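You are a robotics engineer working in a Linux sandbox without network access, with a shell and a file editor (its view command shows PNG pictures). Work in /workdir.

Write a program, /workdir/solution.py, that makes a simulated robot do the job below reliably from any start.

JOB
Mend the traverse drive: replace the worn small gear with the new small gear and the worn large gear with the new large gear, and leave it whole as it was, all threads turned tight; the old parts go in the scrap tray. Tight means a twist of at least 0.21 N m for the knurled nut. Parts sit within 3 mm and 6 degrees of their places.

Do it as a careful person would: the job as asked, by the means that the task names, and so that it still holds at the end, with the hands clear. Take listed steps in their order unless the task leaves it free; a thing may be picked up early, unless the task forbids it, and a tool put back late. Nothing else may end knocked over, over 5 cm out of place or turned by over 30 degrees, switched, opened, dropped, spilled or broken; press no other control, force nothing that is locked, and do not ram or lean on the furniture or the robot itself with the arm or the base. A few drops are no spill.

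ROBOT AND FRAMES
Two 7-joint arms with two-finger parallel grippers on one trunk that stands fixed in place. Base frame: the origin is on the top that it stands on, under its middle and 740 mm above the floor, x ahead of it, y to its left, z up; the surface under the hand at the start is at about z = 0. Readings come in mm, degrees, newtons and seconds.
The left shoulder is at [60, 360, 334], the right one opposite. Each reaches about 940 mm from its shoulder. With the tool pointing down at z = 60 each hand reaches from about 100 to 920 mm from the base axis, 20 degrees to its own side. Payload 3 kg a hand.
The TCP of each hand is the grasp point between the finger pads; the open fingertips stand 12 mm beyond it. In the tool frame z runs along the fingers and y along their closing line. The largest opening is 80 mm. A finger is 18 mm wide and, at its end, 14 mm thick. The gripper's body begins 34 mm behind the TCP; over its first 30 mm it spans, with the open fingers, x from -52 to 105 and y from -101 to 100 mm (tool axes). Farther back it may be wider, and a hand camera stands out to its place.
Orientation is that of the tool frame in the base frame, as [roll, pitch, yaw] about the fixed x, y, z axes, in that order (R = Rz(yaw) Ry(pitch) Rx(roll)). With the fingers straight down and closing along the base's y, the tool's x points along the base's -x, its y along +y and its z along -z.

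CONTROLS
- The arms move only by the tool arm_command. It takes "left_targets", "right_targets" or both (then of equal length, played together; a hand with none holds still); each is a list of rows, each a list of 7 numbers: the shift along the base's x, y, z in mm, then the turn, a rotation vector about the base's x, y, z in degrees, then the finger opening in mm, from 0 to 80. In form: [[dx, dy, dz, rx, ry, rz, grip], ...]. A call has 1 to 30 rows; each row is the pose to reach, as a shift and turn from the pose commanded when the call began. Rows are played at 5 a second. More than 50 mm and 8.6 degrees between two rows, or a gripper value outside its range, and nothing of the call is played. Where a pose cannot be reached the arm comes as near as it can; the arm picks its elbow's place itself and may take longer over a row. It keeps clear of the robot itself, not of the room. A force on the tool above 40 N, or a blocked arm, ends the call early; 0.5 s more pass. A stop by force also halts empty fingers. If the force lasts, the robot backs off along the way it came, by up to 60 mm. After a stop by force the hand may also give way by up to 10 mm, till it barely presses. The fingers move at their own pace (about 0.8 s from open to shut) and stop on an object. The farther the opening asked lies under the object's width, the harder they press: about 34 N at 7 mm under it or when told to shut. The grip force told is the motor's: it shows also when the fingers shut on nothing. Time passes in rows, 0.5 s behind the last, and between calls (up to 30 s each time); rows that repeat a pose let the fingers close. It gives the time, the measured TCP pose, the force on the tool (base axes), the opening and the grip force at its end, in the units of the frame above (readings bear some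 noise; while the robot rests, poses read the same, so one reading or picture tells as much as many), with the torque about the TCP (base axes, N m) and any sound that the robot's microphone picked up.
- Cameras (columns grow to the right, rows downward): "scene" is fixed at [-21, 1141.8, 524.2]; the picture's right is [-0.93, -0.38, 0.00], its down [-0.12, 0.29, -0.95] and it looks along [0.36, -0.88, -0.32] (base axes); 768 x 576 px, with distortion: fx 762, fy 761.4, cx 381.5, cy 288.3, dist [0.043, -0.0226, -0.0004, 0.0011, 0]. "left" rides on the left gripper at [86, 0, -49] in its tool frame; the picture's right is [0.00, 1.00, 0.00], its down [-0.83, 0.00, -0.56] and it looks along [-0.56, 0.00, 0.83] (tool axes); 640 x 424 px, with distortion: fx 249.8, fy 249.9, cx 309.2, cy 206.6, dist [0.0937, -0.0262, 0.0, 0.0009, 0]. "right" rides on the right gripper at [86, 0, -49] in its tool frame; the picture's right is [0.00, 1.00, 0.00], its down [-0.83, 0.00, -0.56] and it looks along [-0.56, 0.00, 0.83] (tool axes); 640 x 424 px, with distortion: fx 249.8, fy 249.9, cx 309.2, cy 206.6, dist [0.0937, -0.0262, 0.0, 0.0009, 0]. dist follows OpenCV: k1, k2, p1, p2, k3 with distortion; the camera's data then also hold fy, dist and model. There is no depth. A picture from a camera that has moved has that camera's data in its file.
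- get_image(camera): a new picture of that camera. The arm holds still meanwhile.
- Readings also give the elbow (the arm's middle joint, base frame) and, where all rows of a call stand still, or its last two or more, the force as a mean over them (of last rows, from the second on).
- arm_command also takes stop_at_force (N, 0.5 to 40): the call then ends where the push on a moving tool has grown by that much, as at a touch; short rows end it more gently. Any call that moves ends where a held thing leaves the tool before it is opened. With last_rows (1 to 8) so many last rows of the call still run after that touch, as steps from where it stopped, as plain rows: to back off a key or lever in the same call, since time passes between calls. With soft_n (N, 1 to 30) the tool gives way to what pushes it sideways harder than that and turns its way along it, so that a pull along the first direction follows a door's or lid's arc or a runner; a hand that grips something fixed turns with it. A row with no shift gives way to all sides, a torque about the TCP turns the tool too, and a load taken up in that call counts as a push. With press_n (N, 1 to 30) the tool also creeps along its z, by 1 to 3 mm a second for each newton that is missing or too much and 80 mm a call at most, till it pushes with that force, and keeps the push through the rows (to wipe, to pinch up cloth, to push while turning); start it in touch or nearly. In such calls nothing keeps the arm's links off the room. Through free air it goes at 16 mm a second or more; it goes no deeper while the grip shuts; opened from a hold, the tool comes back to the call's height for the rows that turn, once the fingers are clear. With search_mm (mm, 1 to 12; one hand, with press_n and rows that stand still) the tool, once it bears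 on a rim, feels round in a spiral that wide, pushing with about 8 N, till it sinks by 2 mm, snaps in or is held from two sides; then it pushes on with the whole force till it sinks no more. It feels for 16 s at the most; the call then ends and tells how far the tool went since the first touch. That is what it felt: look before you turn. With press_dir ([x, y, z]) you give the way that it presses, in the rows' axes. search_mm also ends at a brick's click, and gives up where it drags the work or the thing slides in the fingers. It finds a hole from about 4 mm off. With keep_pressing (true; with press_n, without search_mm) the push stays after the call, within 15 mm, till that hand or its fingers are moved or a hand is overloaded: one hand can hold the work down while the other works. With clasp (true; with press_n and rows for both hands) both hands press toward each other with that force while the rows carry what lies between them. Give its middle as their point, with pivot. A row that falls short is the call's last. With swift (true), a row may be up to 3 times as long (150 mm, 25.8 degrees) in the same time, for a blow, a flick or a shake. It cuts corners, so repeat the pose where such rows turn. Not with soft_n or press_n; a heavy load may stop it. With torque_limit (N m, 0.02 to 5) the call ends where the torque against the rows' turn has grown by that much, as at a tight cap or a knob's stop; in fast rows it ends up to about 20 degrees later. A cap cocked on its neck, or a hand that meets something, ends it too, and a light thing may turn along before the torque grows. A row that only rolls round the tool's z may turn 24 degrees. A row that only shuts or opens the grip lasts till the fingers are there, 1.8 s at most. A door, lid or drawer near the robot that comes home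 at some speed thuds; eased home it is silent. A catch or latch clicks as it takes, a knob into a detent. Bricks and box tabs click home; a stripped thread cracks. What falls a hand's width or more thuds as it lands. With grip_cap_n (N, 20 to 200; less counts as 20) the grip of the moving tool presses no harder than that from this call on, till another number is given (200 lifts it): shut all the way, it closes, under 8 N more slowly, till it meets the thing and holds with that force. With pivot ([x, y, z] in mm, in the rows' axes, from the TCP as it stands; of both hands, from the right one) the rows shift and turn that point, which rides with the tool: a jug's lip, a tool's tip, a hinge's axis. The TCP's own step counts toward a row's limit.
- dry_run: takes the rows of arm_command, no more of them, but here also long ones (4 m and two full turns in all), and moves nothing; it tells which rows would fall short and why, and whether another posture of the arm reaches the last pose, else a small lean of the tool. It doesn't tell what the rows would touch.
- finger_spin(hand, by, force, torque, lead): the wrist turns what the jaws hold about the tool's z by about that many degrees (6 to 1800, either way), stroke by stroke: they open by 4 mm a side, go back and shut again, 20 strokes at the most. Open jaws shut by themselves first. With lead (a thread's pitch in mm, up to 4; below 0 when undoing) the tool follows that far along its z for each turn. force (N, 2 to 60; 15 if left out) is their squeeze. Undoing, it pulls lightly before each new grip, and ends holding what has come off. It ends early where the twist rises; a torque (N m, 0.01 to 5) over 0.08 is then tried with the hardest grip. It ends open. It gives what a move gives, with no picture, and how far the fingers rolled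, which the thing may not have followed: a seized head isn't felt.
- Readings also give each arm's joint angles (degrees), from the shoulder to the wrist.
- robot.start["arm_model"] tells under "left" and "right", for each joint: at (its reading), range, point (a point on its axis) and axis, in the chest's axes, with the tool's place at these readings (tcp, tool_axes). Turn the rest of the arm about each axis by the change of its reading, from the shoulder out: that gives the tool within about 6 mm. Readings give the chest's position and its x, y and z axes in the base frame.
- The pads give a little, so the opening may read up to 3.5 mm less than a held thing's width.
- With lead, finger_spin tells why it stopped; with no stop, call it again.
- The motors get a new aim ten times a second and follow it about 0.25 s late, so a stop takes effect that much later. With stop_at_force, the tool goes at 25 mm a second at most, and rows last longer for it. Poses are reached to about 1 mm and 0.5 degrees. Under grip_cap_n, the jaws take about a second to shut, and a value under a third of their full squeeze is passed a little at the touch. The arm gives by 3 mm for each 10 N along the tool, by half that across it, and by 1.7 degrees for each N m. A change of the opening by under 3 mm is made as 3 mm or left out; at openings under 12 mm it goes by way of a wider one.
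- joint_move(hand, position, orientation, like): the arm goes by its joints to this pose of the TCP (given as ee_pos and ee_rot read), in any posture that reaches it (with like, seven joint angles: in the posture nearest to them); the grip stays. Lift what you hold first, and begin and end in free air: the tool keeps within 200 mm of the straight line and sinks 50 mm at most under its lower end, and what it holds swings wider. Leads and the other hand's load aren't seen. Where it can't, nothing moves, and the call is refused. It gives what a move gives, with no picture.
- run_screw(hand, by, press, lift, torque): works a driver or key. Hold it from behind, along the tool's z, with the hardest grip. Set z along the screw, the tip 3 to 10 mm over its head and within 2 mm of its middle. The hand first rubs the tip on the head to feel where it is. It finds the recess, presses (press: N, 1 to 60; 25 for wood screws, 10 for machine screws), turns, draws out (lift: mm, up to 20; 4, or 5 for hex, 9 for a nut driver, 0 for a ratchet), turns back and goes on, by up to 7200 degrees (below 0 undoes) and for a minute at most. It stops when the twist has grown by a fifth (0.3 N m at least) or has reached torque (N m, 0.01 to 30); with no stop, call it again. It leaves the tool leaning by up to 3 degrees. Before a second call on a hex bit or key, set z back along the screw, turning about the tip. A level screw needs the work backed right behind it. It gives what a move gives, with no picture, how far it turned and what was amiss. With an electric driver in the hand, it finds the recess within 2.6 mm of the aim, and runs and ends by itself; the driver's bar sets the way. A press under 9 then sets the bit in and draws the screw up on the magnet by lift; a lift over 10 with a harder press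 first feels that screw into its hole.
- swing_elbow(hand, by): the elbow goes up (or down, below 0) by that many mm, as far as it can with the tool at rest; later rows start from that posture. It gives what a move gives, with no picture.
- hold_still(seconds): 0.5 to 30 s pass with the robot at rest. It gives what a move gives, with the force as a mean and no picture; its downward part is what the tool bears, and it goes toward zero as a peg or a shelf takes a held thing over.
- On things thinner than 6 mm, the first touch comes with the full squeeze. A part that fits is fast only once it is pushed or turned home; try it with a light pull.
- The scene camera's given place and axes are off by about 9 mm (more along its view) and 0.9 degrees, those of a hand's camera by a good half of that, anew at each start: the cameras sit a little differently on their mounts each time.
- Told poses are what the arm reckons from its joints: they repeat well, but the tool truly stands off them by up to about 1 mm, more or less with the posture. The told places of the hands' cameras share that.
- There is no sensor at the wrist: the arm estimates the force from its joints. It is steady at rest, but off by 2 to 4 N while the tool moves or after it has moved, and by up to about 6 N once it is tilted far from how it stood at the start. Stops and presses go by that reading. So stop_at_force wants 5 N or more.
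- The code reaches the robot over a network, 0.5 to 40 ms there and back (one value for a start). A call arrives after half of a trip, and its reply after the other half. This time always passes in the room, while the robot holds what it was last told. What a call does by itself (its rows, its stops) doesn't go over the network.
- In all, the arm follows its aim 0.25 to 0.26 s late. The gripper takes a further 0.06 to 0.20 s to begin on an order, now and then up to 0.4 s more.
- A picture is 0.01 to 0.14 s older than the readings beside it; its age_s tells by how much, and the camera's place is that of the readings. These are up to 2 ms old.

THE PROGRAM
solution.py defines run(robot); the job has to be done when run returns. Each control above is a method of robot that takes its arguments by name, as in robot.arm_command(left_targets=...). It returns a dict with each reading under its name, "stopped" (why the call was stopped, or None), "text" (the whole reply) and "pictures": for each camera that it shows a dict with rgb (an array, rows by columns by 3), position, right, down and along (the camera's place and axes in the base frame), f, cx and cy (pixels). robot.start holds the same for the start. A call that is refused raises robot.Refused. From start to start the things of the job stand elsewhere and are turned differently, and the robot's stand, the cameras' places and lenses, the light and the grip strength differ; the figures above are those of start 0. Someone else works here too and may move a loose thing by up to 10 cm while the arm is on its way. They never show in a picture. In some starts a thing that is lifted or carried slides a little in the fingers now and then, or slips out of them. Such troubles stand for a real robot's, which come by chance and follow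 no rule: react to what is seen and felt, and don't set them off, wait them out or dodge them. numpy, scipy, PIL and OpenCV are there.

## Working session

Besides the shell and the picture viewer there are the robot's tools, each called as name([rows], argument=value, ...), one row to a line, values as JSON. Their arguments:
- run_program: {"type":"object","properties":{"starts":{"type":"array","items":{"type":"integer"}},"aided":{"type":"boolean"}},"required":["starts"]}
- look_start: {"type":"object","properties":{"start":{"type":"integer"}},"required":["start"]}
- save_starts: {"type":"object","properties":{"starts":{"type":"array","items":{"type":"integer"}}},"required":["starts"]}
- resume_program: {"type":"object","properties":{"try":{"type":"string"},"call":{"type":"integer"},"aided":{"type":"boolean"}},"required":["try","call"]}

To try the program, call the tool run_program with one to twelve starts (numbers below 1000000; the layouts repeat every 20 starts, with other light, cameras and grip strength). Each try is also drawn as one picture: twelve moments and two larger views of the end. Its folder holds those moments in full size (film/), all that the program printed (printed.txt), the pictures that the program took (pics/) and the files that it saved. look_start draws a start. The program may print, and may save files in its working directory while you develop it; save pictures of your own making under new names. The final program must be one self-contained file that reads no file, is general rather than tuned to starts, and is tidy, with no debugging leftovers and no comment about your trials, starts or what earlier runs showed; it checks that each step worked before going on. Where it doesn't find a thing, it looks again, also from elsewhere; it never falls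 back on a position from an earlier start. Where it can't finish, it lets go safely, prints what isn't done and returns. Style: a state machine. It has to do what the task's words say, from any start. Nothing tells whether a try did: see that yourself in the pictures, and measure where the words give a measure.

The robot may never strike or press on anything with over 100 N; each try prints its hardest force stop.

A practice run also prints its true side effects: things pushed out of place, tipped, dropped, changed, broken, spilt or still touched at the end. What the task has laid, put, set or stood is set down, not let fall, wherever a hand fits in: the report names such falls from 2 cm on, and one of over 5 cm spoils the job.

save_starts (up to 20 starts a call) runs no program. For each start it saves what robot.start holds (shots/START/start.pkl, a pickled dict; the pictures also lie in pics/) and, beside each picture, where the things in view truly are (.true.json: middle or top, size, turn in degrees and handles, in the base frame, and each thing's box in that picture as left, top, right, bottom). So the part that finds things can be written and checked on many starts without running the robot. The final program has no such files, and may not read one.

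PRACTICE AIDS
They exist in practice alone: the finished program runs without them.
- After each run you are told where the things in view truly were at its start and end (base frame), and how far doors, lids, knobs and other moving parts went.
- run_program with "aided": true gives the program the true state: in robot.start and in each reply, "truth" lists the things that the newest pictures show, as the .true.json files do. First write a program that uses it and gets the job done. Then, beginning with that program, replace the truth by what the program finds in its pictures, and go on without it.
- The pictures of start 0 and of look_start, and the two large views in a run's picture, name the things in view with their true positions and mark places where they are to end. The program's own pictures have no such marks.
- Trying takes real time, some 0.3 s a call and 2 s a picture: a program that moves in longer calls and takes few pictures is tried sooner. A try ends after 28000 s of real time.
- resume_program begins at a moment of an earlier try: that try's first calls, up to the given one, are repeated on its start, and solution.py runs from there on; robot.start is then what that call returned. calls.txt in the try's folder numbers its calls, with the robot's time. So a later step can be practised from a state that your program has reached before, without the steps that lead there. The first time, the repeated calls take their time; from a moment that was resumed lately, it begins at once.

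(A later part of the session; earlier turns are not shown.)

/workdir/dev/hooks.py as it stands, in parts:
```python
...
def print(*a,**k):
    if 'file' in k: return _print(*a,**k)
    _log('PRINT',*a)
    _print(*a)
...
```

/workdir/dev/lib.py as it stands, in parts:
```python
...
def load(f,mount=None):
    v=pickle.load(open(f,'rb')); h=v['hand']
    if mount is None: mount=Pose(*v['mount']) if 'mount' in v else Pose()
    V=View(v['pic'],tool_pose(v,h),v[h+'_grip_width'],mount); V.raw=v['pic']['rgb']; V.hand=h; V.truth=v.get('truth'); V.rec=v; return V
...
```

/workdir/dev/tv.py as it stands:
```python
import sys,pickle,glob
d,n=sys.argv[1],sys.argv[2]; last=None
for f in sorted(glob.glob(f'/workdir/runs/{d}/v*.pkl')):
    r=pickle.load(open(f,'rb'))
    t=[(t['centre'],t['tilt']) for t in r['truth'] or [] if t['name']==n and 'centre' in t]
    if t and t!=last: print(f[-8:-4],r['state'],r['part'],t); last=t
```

run_program(starts=[143,163,183,168,169,170,171,189,161,152,146,190], aided=true)

```text
start 143: the program ran to its end; ended at 1435 s after 506 calls; force stops 0; side effects: none; picture: runs/035_start143/film.png
truly, at the start (base frame, mm): brass pinion middle [220.0, 66.0, 30.0], turned -90.0 degrees; small gear middle [125.0, 217.0, 12.0], turned -50.0 degrees; shaft bridge middle [220.0, 20.0, 57.0], turned -90.0 degrees; knurled nut middle [220.0, 114.0, 59.0], turned -90.0 degrees; knurled nut middle [220.0, -74.0, 59.0], turned -90.0 degrees; worn small gear middle [220.0, 32.0, 30.0], turned -90.0 degrees; worn large gear middle [220.0, -15.0, 30.0], turned -90.0 degrees; scrap tray top [270.0, -320.0, 4.0], turned -90.0 degrees; spares board middle [384.0, 283.0, 12.0], turned -53.0 degrees; leaflet middle [489.0, -79.0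, 133.0], turned -87.0 degrees
truly, at the end (base frame, mm): brass pinion middle [220.0, 66.0, 30.0], turned -90.0 degrees; small gear middle [220.0, 32.0, 30.0], turned -35.0 degrees; large gear middle [220.0, -15.0, 30.0], turned 143.0 degrees; shaft bridge middle [220.0, 20.0, 57.0], turned -90.0 degrees; knurled nut middle [220.0, 114.0, 60.0], turned -34.0 degrees; knurled nut middle [220.0, -74.0, 59.0], turned -169.0 degrees; worn small gear middle [309.0, -288.0, 16.0], turned -120.0 degrees; worn large gear middle [322.0, -337.0, 16.0], turned -143.0 degrees; scrap tray top [270.0, -320.0, 4.0], turned -90.0 degrees; leaflet middle [489.0, -79.0, 133.0], turned -87.0 degrees; scrap tray middle [270.0, -320.0, 18.0], turned -90.0 degrees
Held up: the new small gear is held awkwardly and has to be taken anew.
The drive is mended.

start 163: the program ran to its end; ended at 1392 s after 508 calls; force stops 0; side effects: none; picture: runs/035_start163/film.png
truly, at the start (base frame, mm): brass pinion middle [220.0, 66.0, 30.0], turned -90.0 degrees; small gear middle [125.0, 217.0, 12.0], turned -50.0 degrees; shaft bridge middle [220.0, 20.0, 57.0], turned -90.0 degrees; knurled nut middle [220.0, 114.0, 59.0], turned -90.0 degrees; knurled nut middle [220.0, -74.0, 59.0], turned -90.0 degrees; worn small gear middle [220.0, 32.0, 30.0], turned -90.0 degrees; worn large gear middle [220.0, -15.0, 30.0], turned -90.0 degrees; scrap tray top [270.0, -320.0, 4.0], turned -90.0 degrees; leaflet middle [489.0, -79.0, 133.0], turned -87.0 degrees; spares board middle [384.0, 283.0, 12.0], turned -53.0 degrees; scrap tray middle [270.0, -320.0, 18.0], turned -90.0 degrees
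truly, at the end (base frame, mm): brass pinion middle [220.0, 66.0, 30.0], turned -90.0 degrees; small gear middle [220.0, 32.0, 30.0], turned -52.0 degrees; large gear middle [220.0, -14.0, 30.0], turned 146.0 degrees; shaft bridge middle [220.0, 20.0, 57.0], turned -90.0 degrees; knurled nut middle [220.0, 114.0, 60.0], turned -32.0 degrees; knurled nut middle [220.0, -74.0, 59.0], turned 173.0 degrees; worn small gear middle [310.0, -287.0, 16.0], turned -90.0 degrees; worn large gear middle [322.0, -335.0, 16.0], turned -152.0 degrees; scrap tray top [270.0, -320.0, 4.0], turned -90.0 degrees; leaflet middle [489.0, -79.0, 133.0], turned -87.0 degrees; scrap tray middle [270.0, -320.0, 18.0], turned -90.0 degrees
Held up: the new small gear is held awkwardly and has to be taken anew.
The drive is mended.

start 183: the program ran to its end; ended at 1471 s after 625 calls; force stops 0; side effects: none; picture: runs/035_start183/film.png
truly, at the start (base frame, mm): small gear middle [125.0, 217.0, 12.0], turned -50.0 degrees; large gear middle [256.0, 260.0, 12.0], turned 73.0 degrees; shaft bridge middle [220.0, 20.0, 57.0], turned -90.0 degrees; knurled nut middle [220.0, 114.0, 59.0], turned -90.0 degrees; knurled nut middle [220.0, -74.0, 59.0], turned -90.0 degrees; worn small gear middle [220.0, 32.0, 30.0], turned -90.0 degrees; worn large gear middle [220.0, -15.0, 30.0], turned -90.0 degrees; scrap tray top [270.0, -320.0, 4.0], turned -90.0 degrees; leaflet middle [489.0, -79.0, 133.0], turned -87.0 degrees; spares board middle [384.0, 283.0, 12.0], turned -53.0 degrees
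truly, at the end (base frame, mm): small gear middle [220.0, 32.0, 30.0], turned -36.0 degrees; large gear middle [220.0, -15.0, 30.0], turned 174.0 degrees; shaft bridge middle [220.0, 21.0, 57.0], turned -90.0 degrees; knurled nut middle [220.0, 114.0, 60.0], turned -13.0 degrees; knurled nut middle [220.0, -74.0, 59.0], turned -126.0 degrees; worn small gear middle [309.0, -288.0, 16.0], turned -98.0 degrees; worn large gear middle [323.0, -336.0, 16.0], turned -58.0 degrees; scrap tray top [270.0, -320.0, 4.0], turned -90.0 degrees; leaflet middle [489.0, -79.0, 133.0], turned -87.0 degrees; scrap tray middle [270.0, -320.0, 18.0], turned -90.0 degrees
Held up: the new small gear is held awkwardly and has to be taken anew.
Held up: the right arm fell short.
Held up: the new large gear is held awkwardly and has to be taken anew.
Held up: the fingers missed the bridge.
Held up: the bridge is held awkwardly and has to be taken anew.
The drive is mended.

start 168: the program ran to its end; ended at 1564 s after 539 calls; force stops 0; side effects: none; picture: runs/035_start168/film.png
truly, at the start (base frame, mm): brass pinion middle [220.0, -34.0, 30.0], turned -90.0 degrees; small gear middle [141.0, 177.0, 12.0], turned -33.0 degrees; shaft bridge middle [220.0, -80.0, 57.0], turned -90.0 degrees; knurled nut middle [220.0, 14.0, 59.0], turned -90.0 degrees; knurled nut middle [220.0, -174.0, 59.0], turned -90.0 degrees; worn small gear middle [220.0, -68.0, 30.0], turned -90.0 degrees; worn large gear middle [220.0, -115.0, 30.0], turned -90.0 degrees; scrap tray middle [270.0, -420.0, 18.0], turned -90.0 degrees; leaflet middle [515.0, -67.0, 133.0], turned -89.0 degrees
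truly, at the end (base frame, mm): brass pinion middle [220.0, -34.0, 30.0], turned -73.0 degrees; small gear middle [220.0, -68.0, 30.0], turned 8.0 degrees; large gear middle [220.0, -115.0, 30.0], turned -95.0 degrees; shaft bridge middle [220.0, -80.0, 57.0], turned -90.0 degrees; knurled nut middle [220.0, 14.0, 60.0], turned -20.0 degrees; knurled nut middle [220.0, -174.0, 59.0], turned 45.0 degrees; worn small gear middle [320.0, -404.0, 16.0], turned 147.0 degrees; worn large gear middle [313.0, -452.0, 16.0], turned 157.0 degrees; scrap tray top [271.0, -421.0, 4.0], turned -90.0 degrees; leaflet middle [515.0, -67.0, 133.0], turned -89.0 degrees; scrap tray middle [271.0, -421.0, 18.0], turned -90.0 degrees
The drive is mended.

start 169: the program ran to its end; ended at 1341 s after 475 calls; force stops 0; side effects: none; picture: runs/035_start169/film.png
truly, at the start (base frame, mm): brass pinion middle [320.0, 116.0, 30.0], turned -90.0 degrees; small gear middle [190.0, 388.0, 12.0], turned -120.0 degrees; large gear middle [405.0, 191.0, 12.0], turned 147.0 degrees; shaft bridge middle [320.0, 70.0, 57.0], turned -90.0 degrees; knurled nut middle [320.0, 164.0, 59.0], turned -90.0 degrees; knurled nut middle [320.0, -24.0, 59.0], turned -90.0 degrees; worn small gear middle [320.0, 82.0, 30.0], turned -90.0 degrees; worn large gear middle [320.0, 35.0, 30.0], turned -90.0 degrees; scrap tray top [370.0, -270.0, 4.0], turned -90.0 degrees; leaflet middle [615.0, 83.0, 133.0], turned -78.0 degrees; spares board middle [261.0, 322.0, 12.0], turned -84.0 degrees; scrap tray middle [370.0, -270.0, 18.0], turned -90.0 degrees
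truly, at the end (base frame, mm): brass pinion middle [320.0, 116.0, 30.0], turned -116.0 degrees; small gear middle [320.0, 82.0, 30.0], turned -110.0 degrees; large gear middle [320.0, 35.0, 30.0], turned 53.0 degrees; shaft bridge middle [320.0, 69.0, 57.0], turned -90.0 degrees; knurled nut middle [320.0, 164.0, 60.0], turned -44.0 degrees; knurled nut middle [320.0, -24.0, 59.0], turned 79.0 degrees; worn small gear middle [410.0, -239.0, 16.0], turned -73.0 degrees; worn large gear middle [410.0, -301.0, 16.0], turned -88.0 degrees; scrap tray top [370.0, -270.0, 4.0], turned -90.0 degrees; scrap tray middle [370.0, -270.0, 18.0], turned -90.0 degrees; leaflet middle [615.0, 83.0, 133.0], turned -78.0 degrees
Held up: the new small gear is held awkwardly and has to be taken anew.
The drive is mended.

start 170: the program ran to its end; ended at 1484 s after 550 calls; force stops 0; side effects: none; picture: runs/035_start170/film.png
truly, at the start (base frame, mm): brass pinion middle [220.0, 66.0, 30.0], turned -90.0 degrees; small gear middle [350.0, 158.0, 12.0], turned -54.0 degrees; large gear middle [123.0, 46.0, 12.0], turned 45.0 degrees; shaft bridge middle [220.0, 20.0, 57.0], turned -90.0 degrees; knurled nut middle [220.0, 114.0, 59.0], turned -90.0 degrees; knurled nut middle [220.0, -74.0, 59.0], turned -90.0 degrees; worn small gear middle [220.0, 32.0, 30.0], turned -90.0 degrees; worn large gear middle [220.0, -15.0, 30.0], turned -90.0 degrees; leaflet middle [584.0, -24.0, 133.0], turned -86.0 degrees
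truly, at the end (base frame, mm): brass pinion middle [220.0, 66.0, 30.0], turned -90.0 degrees; small gear middle [220.0, 32.0, 30.0], turned -55.0 degrees; large gear middle [220.0, -14.0, 30.0], turned 50.0 degrees; shaft bridge middle [220.0, 19.0, 57.0], turned -90.0 degrees; knurled nut middle [220.0, 114.0, 60.0], turned 149.0 degrees; knurled nut middle [220.0, -74.0, 59.0], turned 160.0 degrees; worn small gear middle [310.0, -287.0, 16.0], turned -96.0 degrees; worn large gear middle [322.0, -335.0, 16.0], turned -82.0 degrees; scrap tray top [270.0, -320.0, 4.0], turned -90.0 degrees; scrap tray middle [270.0, -320.0, 18.0], turned -90.0 degrees; leaflet middle [584.0, -24.0, 133.0], turned -86.0 degrees
Held up: the new large gear slipped out of the fingers.
Held up: the new large gear is not on its seat.
Held up: the new large gear is held awkwardly and has to be taken anew.
Held up: the nut at the pinion's end is no longer where it was.
The drive is mended.

start 171: the program ran to its end; ended at 1373 s after 486 calls; force stops 0; side effects: none; picture: runs/035_start171/film.png
truly, at the start (base frame, mm): small gear middle [220.0, 345.0, 24.0], turned -114.0 degrees; large gear middle [421.0, 210.0, 12.0], turned 81.0 degrees; shaft bridge middle [270.0, 20.0, 57.0], turned -90.0 degrees; knurled nut middle [270.0, 114.0, 59.0], turned -90.0 degrees; knurled nut middle [270.0, -74.0, 59.0], turned -90.0 degrees; worn small gear middle [270.0, 32.0, 30.0], turned -90.0 degrees; worn large gear middle [270.0, -15.0, 30.0], turned -90.0 degrees; scrap tray top [320.0, -320.0, 4.0], turned -90.0 degrees; leaflet middle [597.0, -126.0, 133.0], turned -73.0 degrees; scrap tray middle [320.0, -320.0, 18.0], turned -90.0 degrees; spares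 board middle [234.0, 334.0, 12.0], turned -73.0 degrees
truly, at the end (base frame, mm): brass pinion middle [270.0, 66.0, 30.0], turned -74.0 degrees; small gear middle [270.0, 32.0, 30.0], turned -100.0 degrees; large gear middle [270.0, -15.0, 30.0], turned 127.0 degrees; shaft bridge middle [270.0, 20.0, 57.0], turned -90.0 degrees; knurled nut middle [270.0, 114.0, 60.0], turned 0.0 degrees; knurled nut middle [270.0, -74.0, 59.0], turned 76.0 degrees; worn small gear middle [334.0, -288.0, 16.0], turned -73.0 degrees; worn large gear middle [359.0, -336.0, 16.0], turned -92.0 degrees; scrap tray top [320.0, -320.0, 4.0], turned -90.0 degrees; leaflet middle [597.0, -126.0, 133.0], turned -73.0 degrees; scrap tray middle [320.0, -320.0, 18.0], turned -90.0 degrees
Held up: the new small gear is held awkwardly and has to be taken anew.
The drive is mended.

start 189: the program ran to its end; ended at 1524 s after 549 calls; force stops 0; side effects: none; picture: runs/035_start189/film.png
truly, at the start (base frame, mm): brass pinion middle [320.0, 116.0, 30.0], turned -90.0 degrees; small gear middle [190.0, 388.0, 12.0], turned -120.0 degrees; large gear middle [405.0, 191.0, 12.0], turned 147.0 degrees; shaft bridge middle [320.0, 70.0, 57.0], turned -90.0 degrees; knurled nut middle [320.0, 164.0, 59.0], turned -90.0 degrees; knurled nut middle [320.0, -24.0, 59.0], turned -90.0 degrees; worn small gear middle [320.0, 82.0, 30.0], turned -90.0 degrees; worn large gear middle [320.0, 35.0, 30.0], turned -90.0 degrees; scrap tray top [370.0, -270.0, 4.0], turned -90.0 degrees; leaflet middle [615.0, 83.0, 133.0], turned -78.0 degrees; spares board middle [261.0, 322.0, 12.0], turned -84.0 degrees
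truly, at the end (base frame, mm): brass pinion middle [320.0, 116.0, 30.0], turned -104.0 degrees; small gear middle [320.0, 82.0, 30.0], turned -137.0 degrees; large gear middle [320.0, 36.0, 30.0], turned -107.0 degrees; shaft bridge middle [320.0, 70.0, 57.0], turned -90.0 degrees; knurled nut middle [320.0, 164.0, 60.0], turned 21.0 degrees; knurled nut middle [320.0, -24.0, 59.0], turned 139.0 degrees; worn small gear middle [409.0, -237.0, 16.0], turned -81.0 degrees; worn large gear middle [410.0, -302.0, 16.0], turned -82.0 degrees; scrap tray top [370.0, -270.0, 4.0], turned -90.0 degrees; scrap tray middle [370.0, -270.0, 18.0], turned -90.0 degrees; leaflet middle [615.0, 83.0, 133.0], turned -78.0 degrees
Held up: the new small gear is held awkwardly and has to be taken anew.
Held up: the new small gear slipped out of the fingers.
Held up: the new large gear is no longer where it was.
The drive is mended.

start 161: the program ran to its end; ended at 1384 s after 527 calls; force stops 0; side effects: none; picture: runs/035_start161/film.png
truly, at the start (base frame, mm): brass pinion middle [220.0, 116.0, 30.0], turned -90.0 degrees; small gear middle [342.0, 283.0, 12.0], turned -32.0 degrees; large gear middle [126.0, 193.0, 12.0], turned 8.0 degrees; shaft bridge middle [220.0, 70.0, 57.0], turned -90.0 degrees; knurled nut middle [220.0, 164.0, 59.0], turned -90.0 degrees; knurled nut middle [220.0, -24.0, 59.0], turned -90.0 degrees; worn small gear middle [220.0, 82.0, 30.0], turned -90.0 degrees; worn large gear middle [220.0, 35.0, 30.0], turned -90.0 degrees; leaflet middle [547.0, 34.0, 133.0], turned -99.0 degrees; spares board middle [349.0, 370.0, 12.0], turned -68.0 degrees
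truly, at the end (base frame, mm): brass pinion middle [220.0, 116.0, 30.0], turned -102.0 degrees; small gear middle [220.0, 82.0, 30.0], turned -67.0 degrees; large gear middle [220.0, 35.0, 30.0], turned 6.0 degrees; shaft bridge middle [220.0, 70.0, 57.0], turned -90.0 degrees; knurled nut middle [220.0, 164.0, 60.0], turned 15.0 degrees; knurled nut middle [220.0, -24.0, 59.0], turned 74.0 degrees; worn small gear middle [297.0, -238.0, 16.0], turned -90.0 degrees; worn large gear middle [322.0, -285.0, 16.0], turned -58.0 degrees; scrap tray top [270.0, -270.0, 4.0], turned -90.0 degrees; leaflet middle [547.0, 34.0, 133.0], turned -99.0 degrees; scrap tray middle [270.0, -270.0, 18.0], turned -90.0 degrees; dished disc middle [270.0, -997.0, 25.0], turned -90.0 degrees
Held up: the new large gear is no longer where it was.
Held up: the new large gear is held awkwardly and has to be taken anew.
The drive is mended.

start 152: the program ran to its end; ended at 1464 s after 547 calls; force stops 0; side effects: none; picture: runs/035_start152/film.png
truly, at the start (base frame, mm): brass pinion middle [270.0, 116.0, 30.0], turned -90.0 degrees; small gear middle [355.0, 77.0, 12.0], turned 88.0 degrees; large gear middle [236.0, 302.0, 24.0], turned -77.0 degrees; shaft bridge middle [270.0, 70.0, 57.0], turned -90.0 degrees; knurled nut middle [270.0, 164.0, 59.0], turned -90.0 degrees; knurled nut middle [270.0, -24.0, 59.0], turned -90.0 degrees; worn small gear middle [270.0, 82.0, 30.0], turned -90.0 degrees; worn large gear middle [270.0, 35.0, 30.0], turned -90.0 degrees; leaflet middle [676.0, 165.0, 133.0], turned -89.0 degrees; spares board middle [321.0, 309.0, 12.0], turned -95.0 degrees; scrap tray middle [320.0, -270.0, 18.0], turned -90.0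 degrees
truly, at the end (base frame, mm): brass pinion middle [270.0, 116.0, 30.0], turned -73.0 degrees; small gear middle [270.0, 82.0, 30.0], turned 98.0 degrees; large gear middle [270.0, 35.0, 30.0], turned 30.0 degrees; shaft bridge middle [271.0, 70.0, 57.0], turned -90.0 degrees; knurled nut middle [270.0, 164.0, 60.0], turned 15.0 degrees; knurled nut middle [270.0, -24.0, 59.0], turned 158.0 degrees; worn small gear middle [373.0, -255.0, 16.0], turned -13.0 degrees; worn large gear middle [293.0, -238.0, 16.0], turned -89.0 degrees; scrap tray top [320.0, -270.0, 4.0], turned -90.0 degrees; scrap tray middle [320.0, -270.0, 18.0], turned -90.0 degrees; dished disc middle [320.0, -997.0, 25.0], turned -90.0 degrees
Held up: the new small gear is no longer where it was.
Held up: the new large gear is held awkwardly and has to be taken anew.
The drive is mended.

start 146: the program ran to its end; ended at 1324 s after 469 calls; force stops 0; side effects: none; picture: runs/035_start146/film.png
truly, at the start (base frame, mm): brass pinion middle [320.0, 16.0, 30.0], turned -90.0 degrees; small gear middle [234.0, 256.0, 12.0], turned -49.0 degrees; large gear middle [462.0, 76.0, 12.0], turned 170.0 degrees; shaft bridge middle [320.0, -30.0, 57.0], turned -90.0 degrees; knurled nut middle [320.0, 64.0, 59.0], turned -90.0 degrees; knurled nut middle [320.0, -124.0, 59.0], turned -90.0 degrees; worn small gear middle [320.0, -18.0, 30.0], turned -90.0 degrees; worn large gear middle [320.0, -65.0, 30.0], turned -90.0 degrees; scrap tray top [370.0, -370.0, 4.0], turned -90.0 degrees; scrap tray middle [370.0, -370.0, 18.0], turned -90.0 degrees; leaflet middle [637.0, -76.0, 133.0], turned -93.0 degrees; spares board middle [370.0, 250.0, 12.0],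 turned -90.0 degrees
truly, at the end (base frame, mm): brass pinion middle [320.0, 16.0, 30.0], turned -73.0 degrees; small gear middle [320.0, -18.0, 30.0], turned -64.0 degrees; large gear middle [320.0, -64.0, 30.0], turned -70.0 degrees; shaft bridge middle [320.0, -30.0, 57.0], turned -90.0 degrees; knurled nut middle [320.0, 64.0, 60.0], turned -12.0 degrees; knurled nut middle [320.0, -124.0, 59.0], turned 129.0 degrees; worn small gear middle [421.0, -354.0, 16.0], turned -54.0 degrees; worn large gear middle [397.0, -401.0, 16.0], turned -82.0 degrees; scrap tray top [370.0, -370.0, 4.0], turned -90.0 degrees; leaflet middle [637.0, -76.0, 133.0], turned -93.0 degrees; scrap tray middle [370.0, -370.0, 18.0], turned -90.0 degrees
Held up: the new small gear is held awkwardly and has to be taken anew.
The drive is mended.

start 190: the program ran to its end; ended at 1372 s after 502 calls; force stops 0; side effects: none; picture: runs/035_start190/film.png
truly, at the start (base frame, mm): brass pinion middle [220.0, 66.0, 30.0], turned -90.0 degrees; small gear middle [350.0, 158.0, 12.0], turned -54.0 degrees; large gear middle [123.0, 46.0, 12.0], turned 45.0 degrees; shaft bridge middle [220.0, 20.0, 57.0], turned -90.0 degrees; knurled nut middle [220.0, 114.0, 59.0], turned -90.0 degrees; knurled nut middle [220.0, -74.0, 59.0], turned -90.0 degrees; worn small gear middle [220.0, 32.0, 30.0], turned -90.0 degrees; worn large gear middle [220.0, -15.0, 30.0], turned -90.0 degrees; scrap tray top [270.0, -320.0, 4.0], turned -90.0 degrees; leaflet middle [584.0, -24.0, 133.0], turned -86.0 degrees; spares board middle [270.0, 300.0, 12.0], turned -90.0 degrees; scrap tray middle [270.0, -320.0, 18.0], turned -90.0 degrees
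truly, at the end (base frame, mm): brass pinion middle [220.0, 66.0, 30.0], turned -125.0 degrees; small gear middle [220.0, 32.0, 30.0], turned -50.0 degrees; large gear middle [220.0, -14.0, 30.0], turned -35.0 degrees; shaft bridge middle [220.0, 20.0, 57.0], turned -90.0 degrees; knurled nut middle [220.0, 114.0, 60.0], turned 6.0 degrees; knurled nut middle [220.0, -74.0, 59.0], turned 168.0 degrees; worn small gear middle [311.0, -288.0, 16.0], turned -100.0 degrees; worn large gear middle [322.0, -336.0, 16.0], turned -58.0 degrees; scrap tray top [270.0, -320.0, 4.0], turned -90.0 degrees; scrap tray middle [270.0, -320.0, 18.0], turned -90.0 degrees; leaflet middle [584.0, -24.0, 133.0], turned -86.0 degrees
Held up: the nut at the far end slipped out of the fingers.
The drive is mended.
```

```bash
cd /workdir && L=runs/035_start183/log.txt; grep -v "dry short\|sight v" $L | grep -B14 -A6 "right arm fell short" | cut -c1-250; echo ......; grep -v "dry short" $L | grep -B22 -A32 "missed the bridge" | cut -c1-220
```

```text
[728 c251]    arm_co r 2  (125.4,217.7,71.8 h-74.9 t15.0) F [0.8, 0.2, -1.1] w 35.8 q [-58, -35, 145, 123, 64, 24, -70] head pan, tilt: [-9.3, 69.4]
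[729 c252]    arm_co r 2  (125.1,216.8,70.8 h-74.9 t15.0) F [1.0, 0.3, -0.8] w 35.8 q [-59, -34, 146, 123, 64, 23, -69] head pan, tilt: [-9.3, 69.4]
[730 c253]    arm_co r 2  (125.8,216.0,70.8 h-75.0 t15.2) F [0.2, -0.5, 0.0] w 35.8 q [-59, -34, 146, 123, 64, 23, -70] head pan, tilt: [-9.3, 69.4]
[734 c254]    arm_co r 18 {'stop_at_force': 8} (124.5,216.7,26.3 h-75.0 t14.7) F [0.8, -0.7, 0.4] w 35.8 q [-66, -39, 154, 120, 68, 19, -73] head pan, tilt: [-9.3, 69.4]
[736 c255]    arm_co r 1  (124.5,216.7,26.3 h-75.0 t14.7) F [0.8, -0.6, 0.5] w 17.9 q [-66, -39, 154, 120, 68, 19, -73] head pan, tilt: [-9.3, 69.4]
[736 c256]    arm_co r 2  (124.5,216.7,26.3 h-75.0 t14.7) F [0.8, -0.7, 0.5] w 17.9 q [-66, -39, 154, 120, 68, 19, -73] head pan, tilt: [-9.3, 69.4]
[738 c257]    arm_co r 6  (124.9,216.7,55.8 h-75.0 t14.7) F [1.5, -0.6, -1.1] w 17.9 q [-63, -35, 150, 122, 63, 21, -70] head pan, tilt: [-9.3, 69.4]
[738 c258]   view 40
[738 c258]   best v40 (7.0,0.0,25.4 h-74.5 t14.7) d [-0.11, 0.13, 0.55] r [-0.0, 1.6, -0.0] s 0.62
[738 c258] PRINT Held up: the new small gear is held awkwardly and has to be taken anew.
[738 c258] STATE PUT_ASIDE new small gear
[738 c259]   view 41
[738 c259]   best v41 (7.0,0.0,25.4 h-74.5 t14.7) d [-0.04, 0.03, 0.68] r [0.0, 1.4, -0.0] s 0.60
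[749 c262]    arm_co r 30  (220.1,19.9,100.6 h187.3 t16.4) F [3.1, -0.4, -0.7] w 17.9 q [-25, -32, 110, 154, 51, 17, 32] right hand out of reach, approached as far as the arm can: row 25 (row 25: the arm would meet the robot's body; short by 0.0 mm a
[749 c262] PRINT Held up: the right arm fell short.
[749 c262] STATE RECOVER new small gear
[751 c263]    hold_s r 0 {'seconds': 1.0} (220.2,19.9,100.4 h186.9 t16.4) F [2.6, -0.4, -0.3] w 17.9 q [-25, -32, 110, 154, 51, 17, 32] head pan, tilt: [-9.3, 69.4]
[751 c264] STATE SEAT new small gear
[755 c266]    arm_co r 17  (220.1,30.9,89.2 h-60.1 t16.0) F [-0.2, 1.7, -0.5] w 17.9 q [-66, -13, 139, 150, 69, 21, -111] head pan, tilt: [-9.3, 69.4]
[755 c267]   view 42
[755 c267]   best v42 (7.0,0.0,25.4 h-74.5 t14.7) d [0.65, 0.07, 0.37] r [-0.0, 1.4, -0.0] s 0.58
......
[883 c399]   view 54
[883 c399]   fit v54 9 (220.2,20.1,0.0 h0.1 t0.0) -> (220.4,20.6,0.0 h0.0 t0.0) d [0.21, 0.51, 0.0] r [0.0, 0.0, -0.1] s 0.80
[883 c399]   best v54 (220.4,-13.9,18.0 h0.0 t0.0) d [-0.21, -0.0, 0.07] r [0.0, 0.0, 0.0] s 0.64
[883 c399] STATE FIND bridge
[884 c400]    arm_co l 1  (220.3,-13.0,97.3 h74.9 t1.6) F [1.9, -0.3, -0.6] w 59.9 q [-50, -12, 123, 153, 32, 21, -62] head pan, tilt: [-9.3, 69.4]
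[892 c403]    arm_co l 29  (530.8,251.4,113.5 h119.7 t10.0) F [1.7, -0.3, -0.4] w 59.9 q [-50, 34, 64, 132, -50, 52, -9] head pan, tilt: [-9.3, 69.4]
[892 c404]   view 55
[892 c404]   sight v55 [('(539.9,261.6,0.2 h-59.9 t1.2)', 1.0)]
[892 c404]   sight v55 []
[892 c404]   sight v55 []
[892 c404]   part (539.9,261.6,0.2 h-59.9 t1.2)
[892 c404] STATE PICK_UP bridge
[893 c405]    arm_co l 1  (530.8,251.4,113.6 h119.7 t10.0) F [1.6, -0.3, -0.2] w 35.8 q [-51, 34, 64, 132, -50, 52, -9] head pan, tilt: [-9.3, 69.4]
[895 c407]    arm_co l 5  (530.8,254.3,67.5 h120.2 t1.1) F [1.7, -0.9, -1.0] w 35.8 q [-50, 38, 57, 134, -59, 39, -6] head pan, tilt: [-9.3, 69.4]
[895 c408]   view 56
[895 c408]   fit v56 7 (539.9,261.6,0.2 h-59.9 t0.0) -> (540.0,261.8,0.3 h-60.0 t0.0) d [0.11, 0.2, 0.12] r [0.0, 0.0, -0.0] s 1.00
[896 c409]    arm_co l 2  (530.4,256.3,67.3 h120.2 t0.1) F [1.8, -0.3, -0.3] w 35.8 q [-51, 39, 57, 135, -60, 38, -6] head pan, tilt: [-9.3, 69.4]
[897 c410]    arm_co l 2  (530.4,256.4,67.3 h120.2 t0.1) F [1.7, -0.4, -0.5] w 35.8 q [-51, 39, 57, 135, -60, 38, -6] head pan, tilt: [-9.3, 69.4]
[898 c411]    arm_co l 2  (529.1,255.7,67.3 h119.7 t0.4) F [1.9, -1.6, -0.2] w 35.8 q [-51, 38, 57, 135, -60, 38, -6] head pan, tilt: [-9.3, 69.4]
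[902 c412]    arm_co l 19 {'stop_at_force': 8} (530.3,256.2,22.5 h119.9 t0.4) F [1.6, -0.9, 0.7] w 35.8 q [-45, 44, 49, 132, -66, 35, -2] head pan, tilt: [-9.3, 69.4]
[903 c413]    arm_co l 1  (530.2,256.2,22.4 h120.0 t0.4) F [1.6, -0.9, 0.8] w 12.9 q [-45, 44, 49, 132, -66, 35, -2] head pan, tilt: [-9.3, 69.4]
[904 c414]    arm_co l 2  (530.2,256.1,22.4 h120.0 t0.4) F [1.7, -0.9, 0.8] w 12.9 q [-45, 44, 49, 132, -66, 35, -2] head pan, tilt: [-9.3, 69.4]
[904 c414] PRINT Held up: the fingers missed the bridge.
[904 c414] STATE RECOVER bridge
[905 c415]    hold_s l 0 {'seconds': 1.0} (530.2,256.2,22.4 h120.0 t0.4) F [1.6, -1.0, 0.8] w 12.9 q [-45, 44, 49, 132, -66, 35, -2] head pan, tilt: [-9.3, 69.4]
[909 c417]    arm_co l 14  (530.2,256.4,100.2 h120.0 t0.4) F [0.2, -1.1, -1.8] w 12.9 q [-57, 35, 64, 136, -54, 40, -10] head pan, tilt: [-9.3, 69.4]
[911 c419]    arm_co l 10  (409.9,400.1,334.8 h180.1 t0.1) F [2.7, -1.8, -1.6] w 12.9 q [-134, 51, 134, 149, -34, 74, 24] head pan, tilt: [-9.3, 69.4]
[914 c420]    arm_co l 11  (230.2,699.7,335.2 h199.8 t0.2) F [0.9, -0.7, -0.4] w 12.9 q [-160, 79, 121, 141, -58, 99, 6] head pan, tilt: [-9.3, 69.4]
[915 c421]    swing_ l 0 {'by': 200} (230.6,699.5,335.3 h199.8 t0.2) F [3.4, -1.2, -0.4] w 12.9 q [-163, 74, 121, 142, -55, 95, 4] left hand out of reach, approached as far as the arm can: row 1 head pan, tilt: [-9.3, 69
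[920 c422]    joint_ l 0 {'position': [230.0, 700.0, 335.0], 'orientation': [-180.0, 0.0, -160.00000000000003], 'like': [-63.43494882292201, -30, 0, 147, 0, 62, -43.434948822922024]} (230.0,700.2,335.0 h200.0 t0.2) F [0.
[920 c422] STATE FIND bridge
[923 c423]    arm_co l 12  (409.9,399.7,335.4 h180.1 t0.0) F [1.4, -0.4, -1.3] w 12.9 q [-36, -39, 26, 151, 18, 66, -22] head pan, tilt: [-9.3, 69.4]
[924 c424]    arm_co l 1  (410.0,399.6,335.1 h180.1 t0.0) F [1.4, -0.2, -1.9] w 59.4 q [-36, -39, 26, 151, 18, 66, -22] head pan, tilt: [-9.3, 69.4]
[926 c426]    arm_co l 10  (531.2,253.7,112.6 h120.1 t9.8) F [1.0, -1.0, -0.5] w 59.4 q [-27, 19, 40, 134, -30, 41, -23] head pan, tilt: [-9.3, 69.4]
[926 c427]   view 57
[926 c427]   sight v57 [('(580.2,223.5,0.5 h-58.6 t0.4)', 1.0)]
[926 c427]   sight v57 []
[926 c427]   sight v57 []
[926 c427]   part (580.2,223.5,0.5 h-58.6 t0.4)
[926 c427] STATE PICK_UP bridge
[928 c428]    arm_co l 1  (531.1,253.9,112.8 h120.1 t9.7) F [1.0, -0.9, -0.5] w 35.6 q [-27, 19, 40, 134, -30, 41, -23] head pan, tilt: [-9.3, 69.4]
[935 c430]    arm_co l 30  (565.8,221.2,334.9 h-37.3 t37.8) F [1.6, 0.7, 0.0] w 35.6 q [59, -20, -45, 148, 3, 11, -209] head pan, tilt: [-9.3, 69.4]
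[938 c431]    arm_co l 13  (571.0,216.9,70.8 h-58.6 t41.6) F [0.5, -1.6, -0.3] w 35.6 q [124, -57, -131, 129, -96, -2, -167] head pan, tilt: [-9.3, 69.4]
[938 c432]   view 58
[938 c432]   fit v58 7 (580.2,223.5,0.5 h-58.6 t0.0) -> (580.0,222.6,-0.4 h-58.6 t0.0) d [-0.21, -0.81, -0.86] r [0.0, 0.0, -0.0] s 1.00
[939 c433]    arm_co l 2  (569.8,217.2,70.9 h-58.5 t42.0) F [0.8, 0.0, -0.2] w 35.6 q [124, -57, -131, 129, -95, -2, -168] head pan, tilt: [-9.3, 69.4]
[940 c434]    arm_co l 2  (570.5,217.1,70.9 h-58.5 t41.9) F [2.0, -0.8, -0.6] w 35.6 q [123, -58, -130, 128, -99, -1, -165] head pan, tilt: [-9.3, 69.4]
[941 c435]    arm_co l 2  (570.3,215.7,70.9 h-59.1 t42.3) F [2.1, -0.6, -0.3] w 35.6 q [124, -57, -131, 128, -96, -3, -168] head pan, tilt: [-9.3, 69.4]
[945 c436]    arm_co l 19 {'stop_at_force': 8} (570.0,216.8,24.7 h-58.7 t42.1) F [2.2, -1.3, -0.4] w 35.6 q [123, -67, -132, 123, -109, 1, -162] head pan, tilt: [-9.3, 69.4]
[947 c437]    arm_co l 1  (570.0,216.9,24.7 h-58.7 t42.1) F [2.2, -1.0, -0.3] w 19.9 q [123, -67, -132, 123, -109, 1, -162] head pan, tilt: [-9.3, 69.4]
[948 c438]    arm_co l 2  (569.9,217.0,24.7 h-58.6 t42.1) F [2.2, -1.3, -0.4] w 19.9 q [123, -67, -132, 123, -109, 1, -162] head pan, tilt: [-9.3, 69.4]
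[949 c439]    arm_co l 7  (569.4,217.5,54.4 h-58.7 t42.1) F [2.9, -0.9, -1.5] w 19.9 q [124, -61, -131, 126, -102, -1, -164] head pan, tilt: [-9.3, 69.4]
[949 c440]   view 59
[949 c440]   best v59 (-16.2,-11.6,18.6 h0.1 t42.1) d [-0.07, -0.06, 0.69] r [-0.0, 0.1, 0.0] s 1.00
[949 c440] PRINT Held up: the bridge is held awkwardly and has to be taken anew.
```

```bash
cd /workdir && L=runs/035_start168/log.txt; grep -v "dry short\|sight v" $L | sed -n '/STATE SCRAP worn small/,/STATE FIND new small/p' | cut -c1-230; python dev/tv.py runs/035_start168 "scrap tray" | head -30
```

```text
[823 c214] STATE SCRAP worn small gear
[823 c215]   view 33
[823 c215]   best v33 (-0.3,0.1,24.8 h-75.2 t0.4) d [0.01, 0.29, -0.18] r [0.0, 1.2, 0.0] s 0.74
[834 c254]    arm_co r 20  (326.9,-403.9,68.8 h180.0 t14.9) F [0.4, -0.2, -0.2] w 18.4 q [-88, -38, 99, 163, 60, 47, -49]
[834 c255]   view 34
[834 c255]   best v34 (-0.3,0.1,24.8 h-75.2 t0.4) d [-0.23, 0.45, 0.17] r [0.0, 1.8, -0.0] s 0.81
[834 c255]   fit v34 2 (270.7,-419.8,0.0 h0.0 t0.0) -> (270.3,-419.6,0.0 h-0.0 t0.0) d [-0.4, 0.13, 0.0] r [0.0, 0.0, -0.0] s 0.50
[835 c256]    arm_co r 2  (326.2,-404.4,68.6 h180.0 t15.0) F [0.3, -0.4, -0.3] w 18.4 q [-88, -38, 99, 163, 60, 47, -49]
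[840 c257]    arm_co r 23 {'stop_at_force': 6} (326.5,-404.2,32.0 h180.0 t14.9) F [0.3, 0.5, -0.4] w 18.0 q [-99, -40, 113, 161, 69, 43, -54] stopped in row 23 (right hand): the force on the tool changed by as much as was asked; t
[841 c258]    arm_co r 1  (326.5,-404.2,31.9 h180.0 t14.9) F [0.4, 0.5, -0.1] w 34.9 q [-99, -40, 113, 161, 69, 43, -54]
[842 c259]    arm_co r 1  (326.5,-404.2,31.9 h180.0 t14.9) F [0.4, 0.5, -0.1] w 34.9 q [-99, -40, 113, 161, 69, 43, -54]
[844 c260]    arm_co r 9  (326.4,-404.1,77.4 h180.0 t14.9) F [0.3, -0.5, -1.0] w 34.9 q [-85, -38, 95, 164, 59, 48, -48]
[844 c261]   view 35
[844 c261]   part (320.6,-403.6,4.0 h0.0 t0.0)
[844 c261] STATE PULL_OFF worn large gear
[850 c264]    arm_co r 22  (219.5,-114.2,87.3 h-60.1 t0.1) F [-0.1, 0.8, -1.0] w 34.9 q [-8, -81, 98, 166, 95, 79, -115]
[850 c265]   view 36
[850 c265]   fit v36 9 (220.0,-79.9,0.0 h0.0 t0.0) -> (219.8,-80.2,0.0 h-0.0 t0.0) d [-0.22, -0.33, 0.0] r [0.0, 0.0, -0.1] s 0.89
[851 c266]    arm_co r 2  (220.2,-114.9,87.0 h-60.1 t0.1) F [0.2, 1.2, -1.3] w 34.9 q [-9, -81, 98, 167, 95, 79, -115]
[852 c267]    arm_co r 2  (219.8,-114.3,87.2 h-60.1 t0.1) F [-0.6, 1.0, -0.8] w 34.9 q [-8, -81, 98, 166, 95, 79, -115]
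[852 c268]    arm_co r 2  (219.0,-114.7,87.0 h-59.6 t0.4) F [0.1, 0.5, -1.5] w 34.9 q [-8, -81, 97, 167, 96, 79, -116]
[857 c269]    arm_co r 19 {'stop_at_force': 8} (220.1,-114.8,42.5 h-60.0 t0.3) F [0.2, 0.4, 0.2] w 34.9 q [-12, -81, 107, 164, 104, 77, -117]
[858 c270]    arm_co r 1  (220.1,-114.8,42.5 h-60.0 t0.3) F [0.1, 0.4, 0.4] w 18.4 q [-12, -81, 107, 164, 104, 77, -117]
[859 c271]    arm_co r 2  (220.1,-114.8,42.5 h-60.0 t0.3) F [0.0, 0.4, 0.2] w 18.4 q [-12, -81, 107, 164, 104, 77, -117]
[861 c272]    arm_co r 9  (219.9,-115.5,87.9 h-59.9 t0.3) F [0.1, -0.2, -2.0] w 18.4 q [-9, -81, 97, 166, 95, 80, -116]
[861 c272] STATE SCRAP worn large gear
[861 c273]   view 37
[861 c273]   best v37 (-0.3,-0.1,24.5 h-60.0 t0.3) d [-0.23, 0.34, -0.01] r [0.0, 1.3, 0.0] s 0.84
[865 c274]    swing_ r 0 {'by': 200} (220.5,-115.3,88.5 h-59.9 t0.3) F [-0.1, 0.2, -0.8] w 18.4 q [-13, -42, 92, 167, 79, 43, -114]
[873 c290]    arm_co r 30  (312.4,-452.0,99.9 h179.9 t15.2) F [0.1, -0.8, -0.1] w 18.4 q [-88, -45, 89, 165, 58, 54, -56]
[874 c291]    arm_co r 3  (313.3,-451.6,70.8 h179.8 t14.8) F [0.1, 0.1, -1.8] w 18.4 q [-95, -42, 99, 164, 62, 48, -59]
[874 c292]   view 38
[874 c292]   best v38 (-0.3,-0.1,24.5 h-60.0 t0.3) d [-0.34, 0.43, 0.39] r [-0.0, 1.2, -0.0] s 0.78
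[874 c292]   fit v38 2 (270.3,-419.6,0.0 h-0.0 t0.0) -> (271.1,-420.3,0.0 h-0.1 t0.0) d [0.83, -0.68, 0.0] r [0.0, 0.0, -0.1] s 0.59
[876 c293]    arm_co r 2  (312.4,-451.9,70.6 h180.3 t15.2) F [0.8, -0.4, -1.2] w 18.4 q [-95, -42, 99, 164, 62, 48, -58]
[876 c294]    arm_co r 2  (313.1,-451.7,70.5 h179.8 t14.8) F [-0.5, 0.6, -0.1] w 18.4 q [-95, -42, 99, 164, 62, 48, -59]
[877 c295]    arm_co r 2  (313.2,-452.5,70.2 h180.1 t15.1) F [0.1, 0.2, -0.9] w 18.4 q [-96, -42, 99, 164, 62, 48, -59]
[883 c296]    arm_co r 23 {'stop_at_force': 6} (313.1,-452.5,33.5 h180.2 t14.9) F [0.2, -0.3, 0.2] w 18.1 q [-106, -43, 112, 161, 70, 44, -63] stopped in row 23 (right hand): the force on the tool changed by as much as was asked; 
[884 c297]    arm_co r 1  (313.1,-452.5,33.5 h180.3 t14.9) F [0.2, -0.4, -0.1] w 35.1 q [-106, -43, 112, 161, 70, 44, -63]
[884 c298]    arm_co r 1  (313.1,-452.5,33.5 h180.3 t14.9) F [0.2, -0.4, 0.0] w 35.1 q [-106, -43, 112, 161, 70, 44, -63]
[887 c299]    arm_co r 9  (312.7,-452.1,78.8 h180.2 t14.9) F [0.0, 0.4, -0.6] w 35.1 q [-93, -42, 96, 164, 61, 49, -58]
[887 c300]   view 39
[887 c300]   part (307.3,-452.3,4.0 h-0.0 t0.0)
[887 c300] STATE FIND new small gear
```

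```bash
cd /workdir && cat dev/tv.py; python - <<'EOF'
import pickle,glob
for run in ('035_start190','035_start169','027_start125'):
    last=None; print(run)
    for f in sorted(glob.glob(f'runs/{run}/v*.pkl')):
        r=pickle.load(open(f,'rb'))
        d={t['name']:t for t in r['truth'] or []}
        if 'brass pinion' in d:
            t=d['brass pinion']; y=[v for k,v in t.items() if 'turn' in k or 'yaw' in k]
            if y!=last: print(' ',f[-8:],r['state'],r['part'],y)
            last=y
EOF
grep -v "dry short\|sight v" runs/035_start190/log.txt | sed -n '/STATE SEAT new small/,/STATE FIND bridge/p' | grep -v "fit v\|best v" | cut -c1-200
```

```text
import sys,pickle,glob
d,n=sys.argv[1],sys.argv[2]; last=None
for f in sorted(glob.glob(f'/workdir/runs/{d}/v*.pkl')):
    r=pickle.load(open(f,'rb'))
    t=[(t['centre'],t['tilt']) for t in r['truth'] or [] if t['name']==n and 'centre' in t]
    if t and t!=last: print(f[-8:-4],r['state'],r['part'],t); last=t
035_start190
  v001.pkl SURVEY None [-90.0]
  v042.pkl CHECK_SEAT None [-91.0]
  v047.pkl CHECK_SEAT None [-125.0]
035_start169
  v001.pkl SURVEY None [-90.0]
  v048.pkl CHECK_SEAT None [-92.0]
  v053.pkl CHECK_SEAT None [-116.0]
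027_start125
  v001.pkl SURVEY None [-90.0]
  v045.pkl CHECK_SEAT None [-93.0]
  v050.pkl CHECK_SEAT None [-113.0]
[744 c255] STATE SEAT new small gear
[747 c258]    arm_co r 9  (221.4,31.1,84.8 h-74.9 t1.8) F [0.4, 0.9, -1.8] w 19.2 q [-46, -22, 122, 149, 49, 25, -73]
[747 c259]   view 41
[748 c260]    arm_co r 2  (221.4,31.5,85.8 h-74.9 t1.9) F [-0.3, 0.5, -2.6] w 19.2 q [-46, -21, 122, 148, 49, 25, -73]
[749 c261]    arm_co r 2  (221.3,31.5,85.7 h-74.8 t1.9) F [0.0, 0.5, -2.1] w 19.2 q [-46, -21, 122, 149, 49, 25, -73]
[750 c262]    arm_co r 2  (221.7,29.9,85.8 h-75.3 t2.3) F [0.8, 0.6, -2.2] w 19.2 q [-46, -21, 122, 149, 50, 25, -73]
[755 c263]    arm_co r 28 {'stop_at_force': 8} (221.3,31.1,52.0 h-75.4 t2.3) F [1.2, 1.5, 0.3] w 19.2 q [-55, -27, 132, 146, 60, 23, -81] stopped in row 22 (right hand): the force on the tool changed 
[756 c264]    arm_co r 8 {'stop_at_force': 8} (221.4,31.2,45.9 h-75.3 t2.3) F [-1.3, 1.9, -1.6] w 19.2 q [-56, -28, 134, 145, 62, 23, -82] stopped in row 7 (right hand): the force on the tool changed 
[758 c265]    arm_co r 4 {'stop_at_force': 8} (221.4,31.3,42.2 h-75.3 t2.3) F [0.4, 5.5, -1.4] w 19.2 q [-56, -28, 135, 145, 63, 23, -83] stopped in row 4 (right hand): the force on the tool changed b
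[759 c266]    arm_co r 2 {'stop_at_force': 8} (221.2,31.3,41.7 h-75.1 t2.2) F [-1.9, 9.6, 3.8] w 19.2 q [-57, -29, 135, 145, 63, 23, -83]
[760 c267]    arm_co r 1  (221.2,31.3,41.5 h-75.1 t2.2) F [2.0, 0.9, 0.3] w 35.0 q [-57, -29, 135, 145, 63, 23, -83]
[761 c268]    arm_co r 1  (221.2,31.3,41.6 h-75.1 t2.2) F [1.9, 0.8, 0.3] w 35.0 q [-57, -29, 135, 145, 63, 23, -83]
[764 c269]    arm_co r 11  (222.2,27.3,94.2 h-75.1 t2.2) F [0.8, -0.1, -0.2] w 35.0 q [-43, -20, 118, 150, 47, 26, -72]
[764 c269] STATE CHECK_SEAT new small gear
[764 c270]   view 42
[764 c270] STATE FIND new large gear
[765 c271]    arm_co r 1  (222.6,27.3,94.7 h-75.1 t2.2) F [0.2, -0.5, -0.5] w 60.2 q [-43, -20, 118, 150, 47, 26, -72]
[768 c274]    arm_co r 11  (147.8,78.3,118.6 h240.1 t30.2) F [2.3, -0.8, -0.2] w 60.2 q [-43, -39, 116, 123, 40, 77, -14]
[768 c275]   view 43
[768 c275]   part (123.8,46.7,2.2 h-0.0 t1.3)
[768 c275] STATE PICK_UP new large gear
[776 c276]    arm_co r 1  (147.9,78.3,118.6 h240.2 t30.1) F [2.2, -1.0, -0.2] w 35.0 q [-43, -39, 116, 123, 40, 77, -14]
[783 c284]    arm_co r 30  (122.1,46.2,169.6 h14.7 t1.2) F [1.4, 0.3, -0.4] w 35.0 q [24, -12, 60, 153, 17, 32, -125]
[785 c285]    arm_co r 5  (122.3,46.4,70.8 h15.2 t1.5) F [0.1, 1.1, 0.4] w 35.0 q [30, 17, 42, 151, -41, 19, -82]
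[785 c286]   view 44
[786 c287]    arm_co r 2  (125.4,45.8,71.7 h14.7 t0.1) F [-0.3, 0.4, -0.3] w 35.0 q [28, 17, 44, 151, -38, 20, -85]
[786 c288]    arm_co r 2  (124.4,46.6,70.8 h15.1 t0.2) F [1.4, 1.3, -0.9] w 35.0 q [28, 18, 44, 151, -39, 19, -86]
[787 c289]    arm_co r 2  (124.8,45.8,70.7 h15.1 t0.2) F [1.3, 1.4, -0.9] w 35.0 q [28, 18, 44, 151, -39, 19, -86]
[792 c290]    arm_co r 19 {'stop_at_force': 8} (125.0,45.8,23.8 h15.1 t0.3) F [0.4, 2.0, 0.8] w 35.0 q [39, 26, 31, 147, -54, 16, -74]
[793 c291]    arm_co r 1  (124.9,45.9,23.9 h15.2 t0.4) F [0.4, 2.0, 0.8] w 18.2 q [39, 26, 31, 147, -54, 16, -74]
[794 c292]    arm_co r 2  (124.9,45.9,23.9 h15.2 t0.3) F [0.5, 2.1, 0.8] w 18.2 q [39, 26, 31, 147, -54, 16, -74]
[796 c293]    arm_co r 7  (125.0,46.2,53.9 h15.2 t0.3) F [0.0, -0.5, -1.5] w 18.2 q [32, 21, 39, 149, -45, 19, -81]
[796 c294]   view 45
[796 c294] STATE SEAT new large gear
[801 c297]    arm_co r 17  (220.9,-13.6,85.1 h-60.1 t0.7) F [0.7, 0.8, -0.5] w 18.2 q [18, 8, 42, 158, -20, 17, -40]
[801 c298]   view 46
[802 c299]    arm_co r 2  (221.7,-15.4,86.1 h-60.1 t0.7) F [1.7, -0.1, -0.4] w 18.2 q [16, 7, 43, 159, -17, 15, -43]
[803 c300]    arm_co r 2  (221.6,-13.8,86.0 h-60.0 t1.2) F [0.9, 0.3, -0.3] w 18.2 q [16, 7, 44, 158, -16, 15, -44]
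[804 c301]    arm_co r 2  (221.0,-14.8,85.9 h-60.1 t0.7) F [0.6, 0.3, -0.8] w 18.2 q [17, 7, 43, 159, -17, 15, -42]
[809 c302]    arm_co r 27 {'stop_at_force': 8} (221.5,-15.3,51.8 h-60.1 t0.7) F [-0.2, 0.3, 0.5] w 18.2 q [27, 15, 28, 156, -35, 11, -29] stopped in row 22 (right hand): the force on the tool changed 
[810 c303]    arm_co r 7 {'stop_at_force': 8} (221.4,-15.4,51.7 h-60.1 t0.7) F [-0.2, 0.4, 1.1] w 18.2 q [27, 15, 28, 156, -35, 11, -29] stopped in row 3 (right hand): the force on the tool changed by
[813 c304]    arm_co r 12 {'press_n': 4} (221.5,-15.3,46.1 h-60.2 t0.8) F [3.3, -2.4, -0.5] w 17.8 q [28, 16, 27, 155, -36, 11, -28]
[814 c305]    arm_co r 4 {'stop_at_force': 8} (221.5,-15.1,42.5 h-60.2 t0.9) F [0.9, -2.0, 2.8] w 17.8 q [29, 17, 25, 155, -38, 10, -27] stopped in row 4 (right hand): the force on the tool changed by
[816 c306]    arm_co r 1  (221.5,-15.1,42.5 h-60.2 t1.0) F [2.1, -0.1, -1.0] w 35.0 q [29, 17, 25, 155, -38, 10, -27]
[816 c307]    arm_co r 1  (221.5,-15.1,42.5 h-60.2 t1.0) F [2.2, -0.1, -1.0] w 35.0 q [29, 17, 25, 155, -38, 10, -27]
[819 c308]    arm_co r 11  (221.6,-14.8,96.9 h-60.2 t0.9) F [0.0, 2.2, -1.5] w 35.0 q [12, 4, 49, 159, -8, 17, -49]
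[819 c308] STATE CHECK_SEAT new large gear
[819 c309]   view 47
[819 c309] STATE FIND bridge
```

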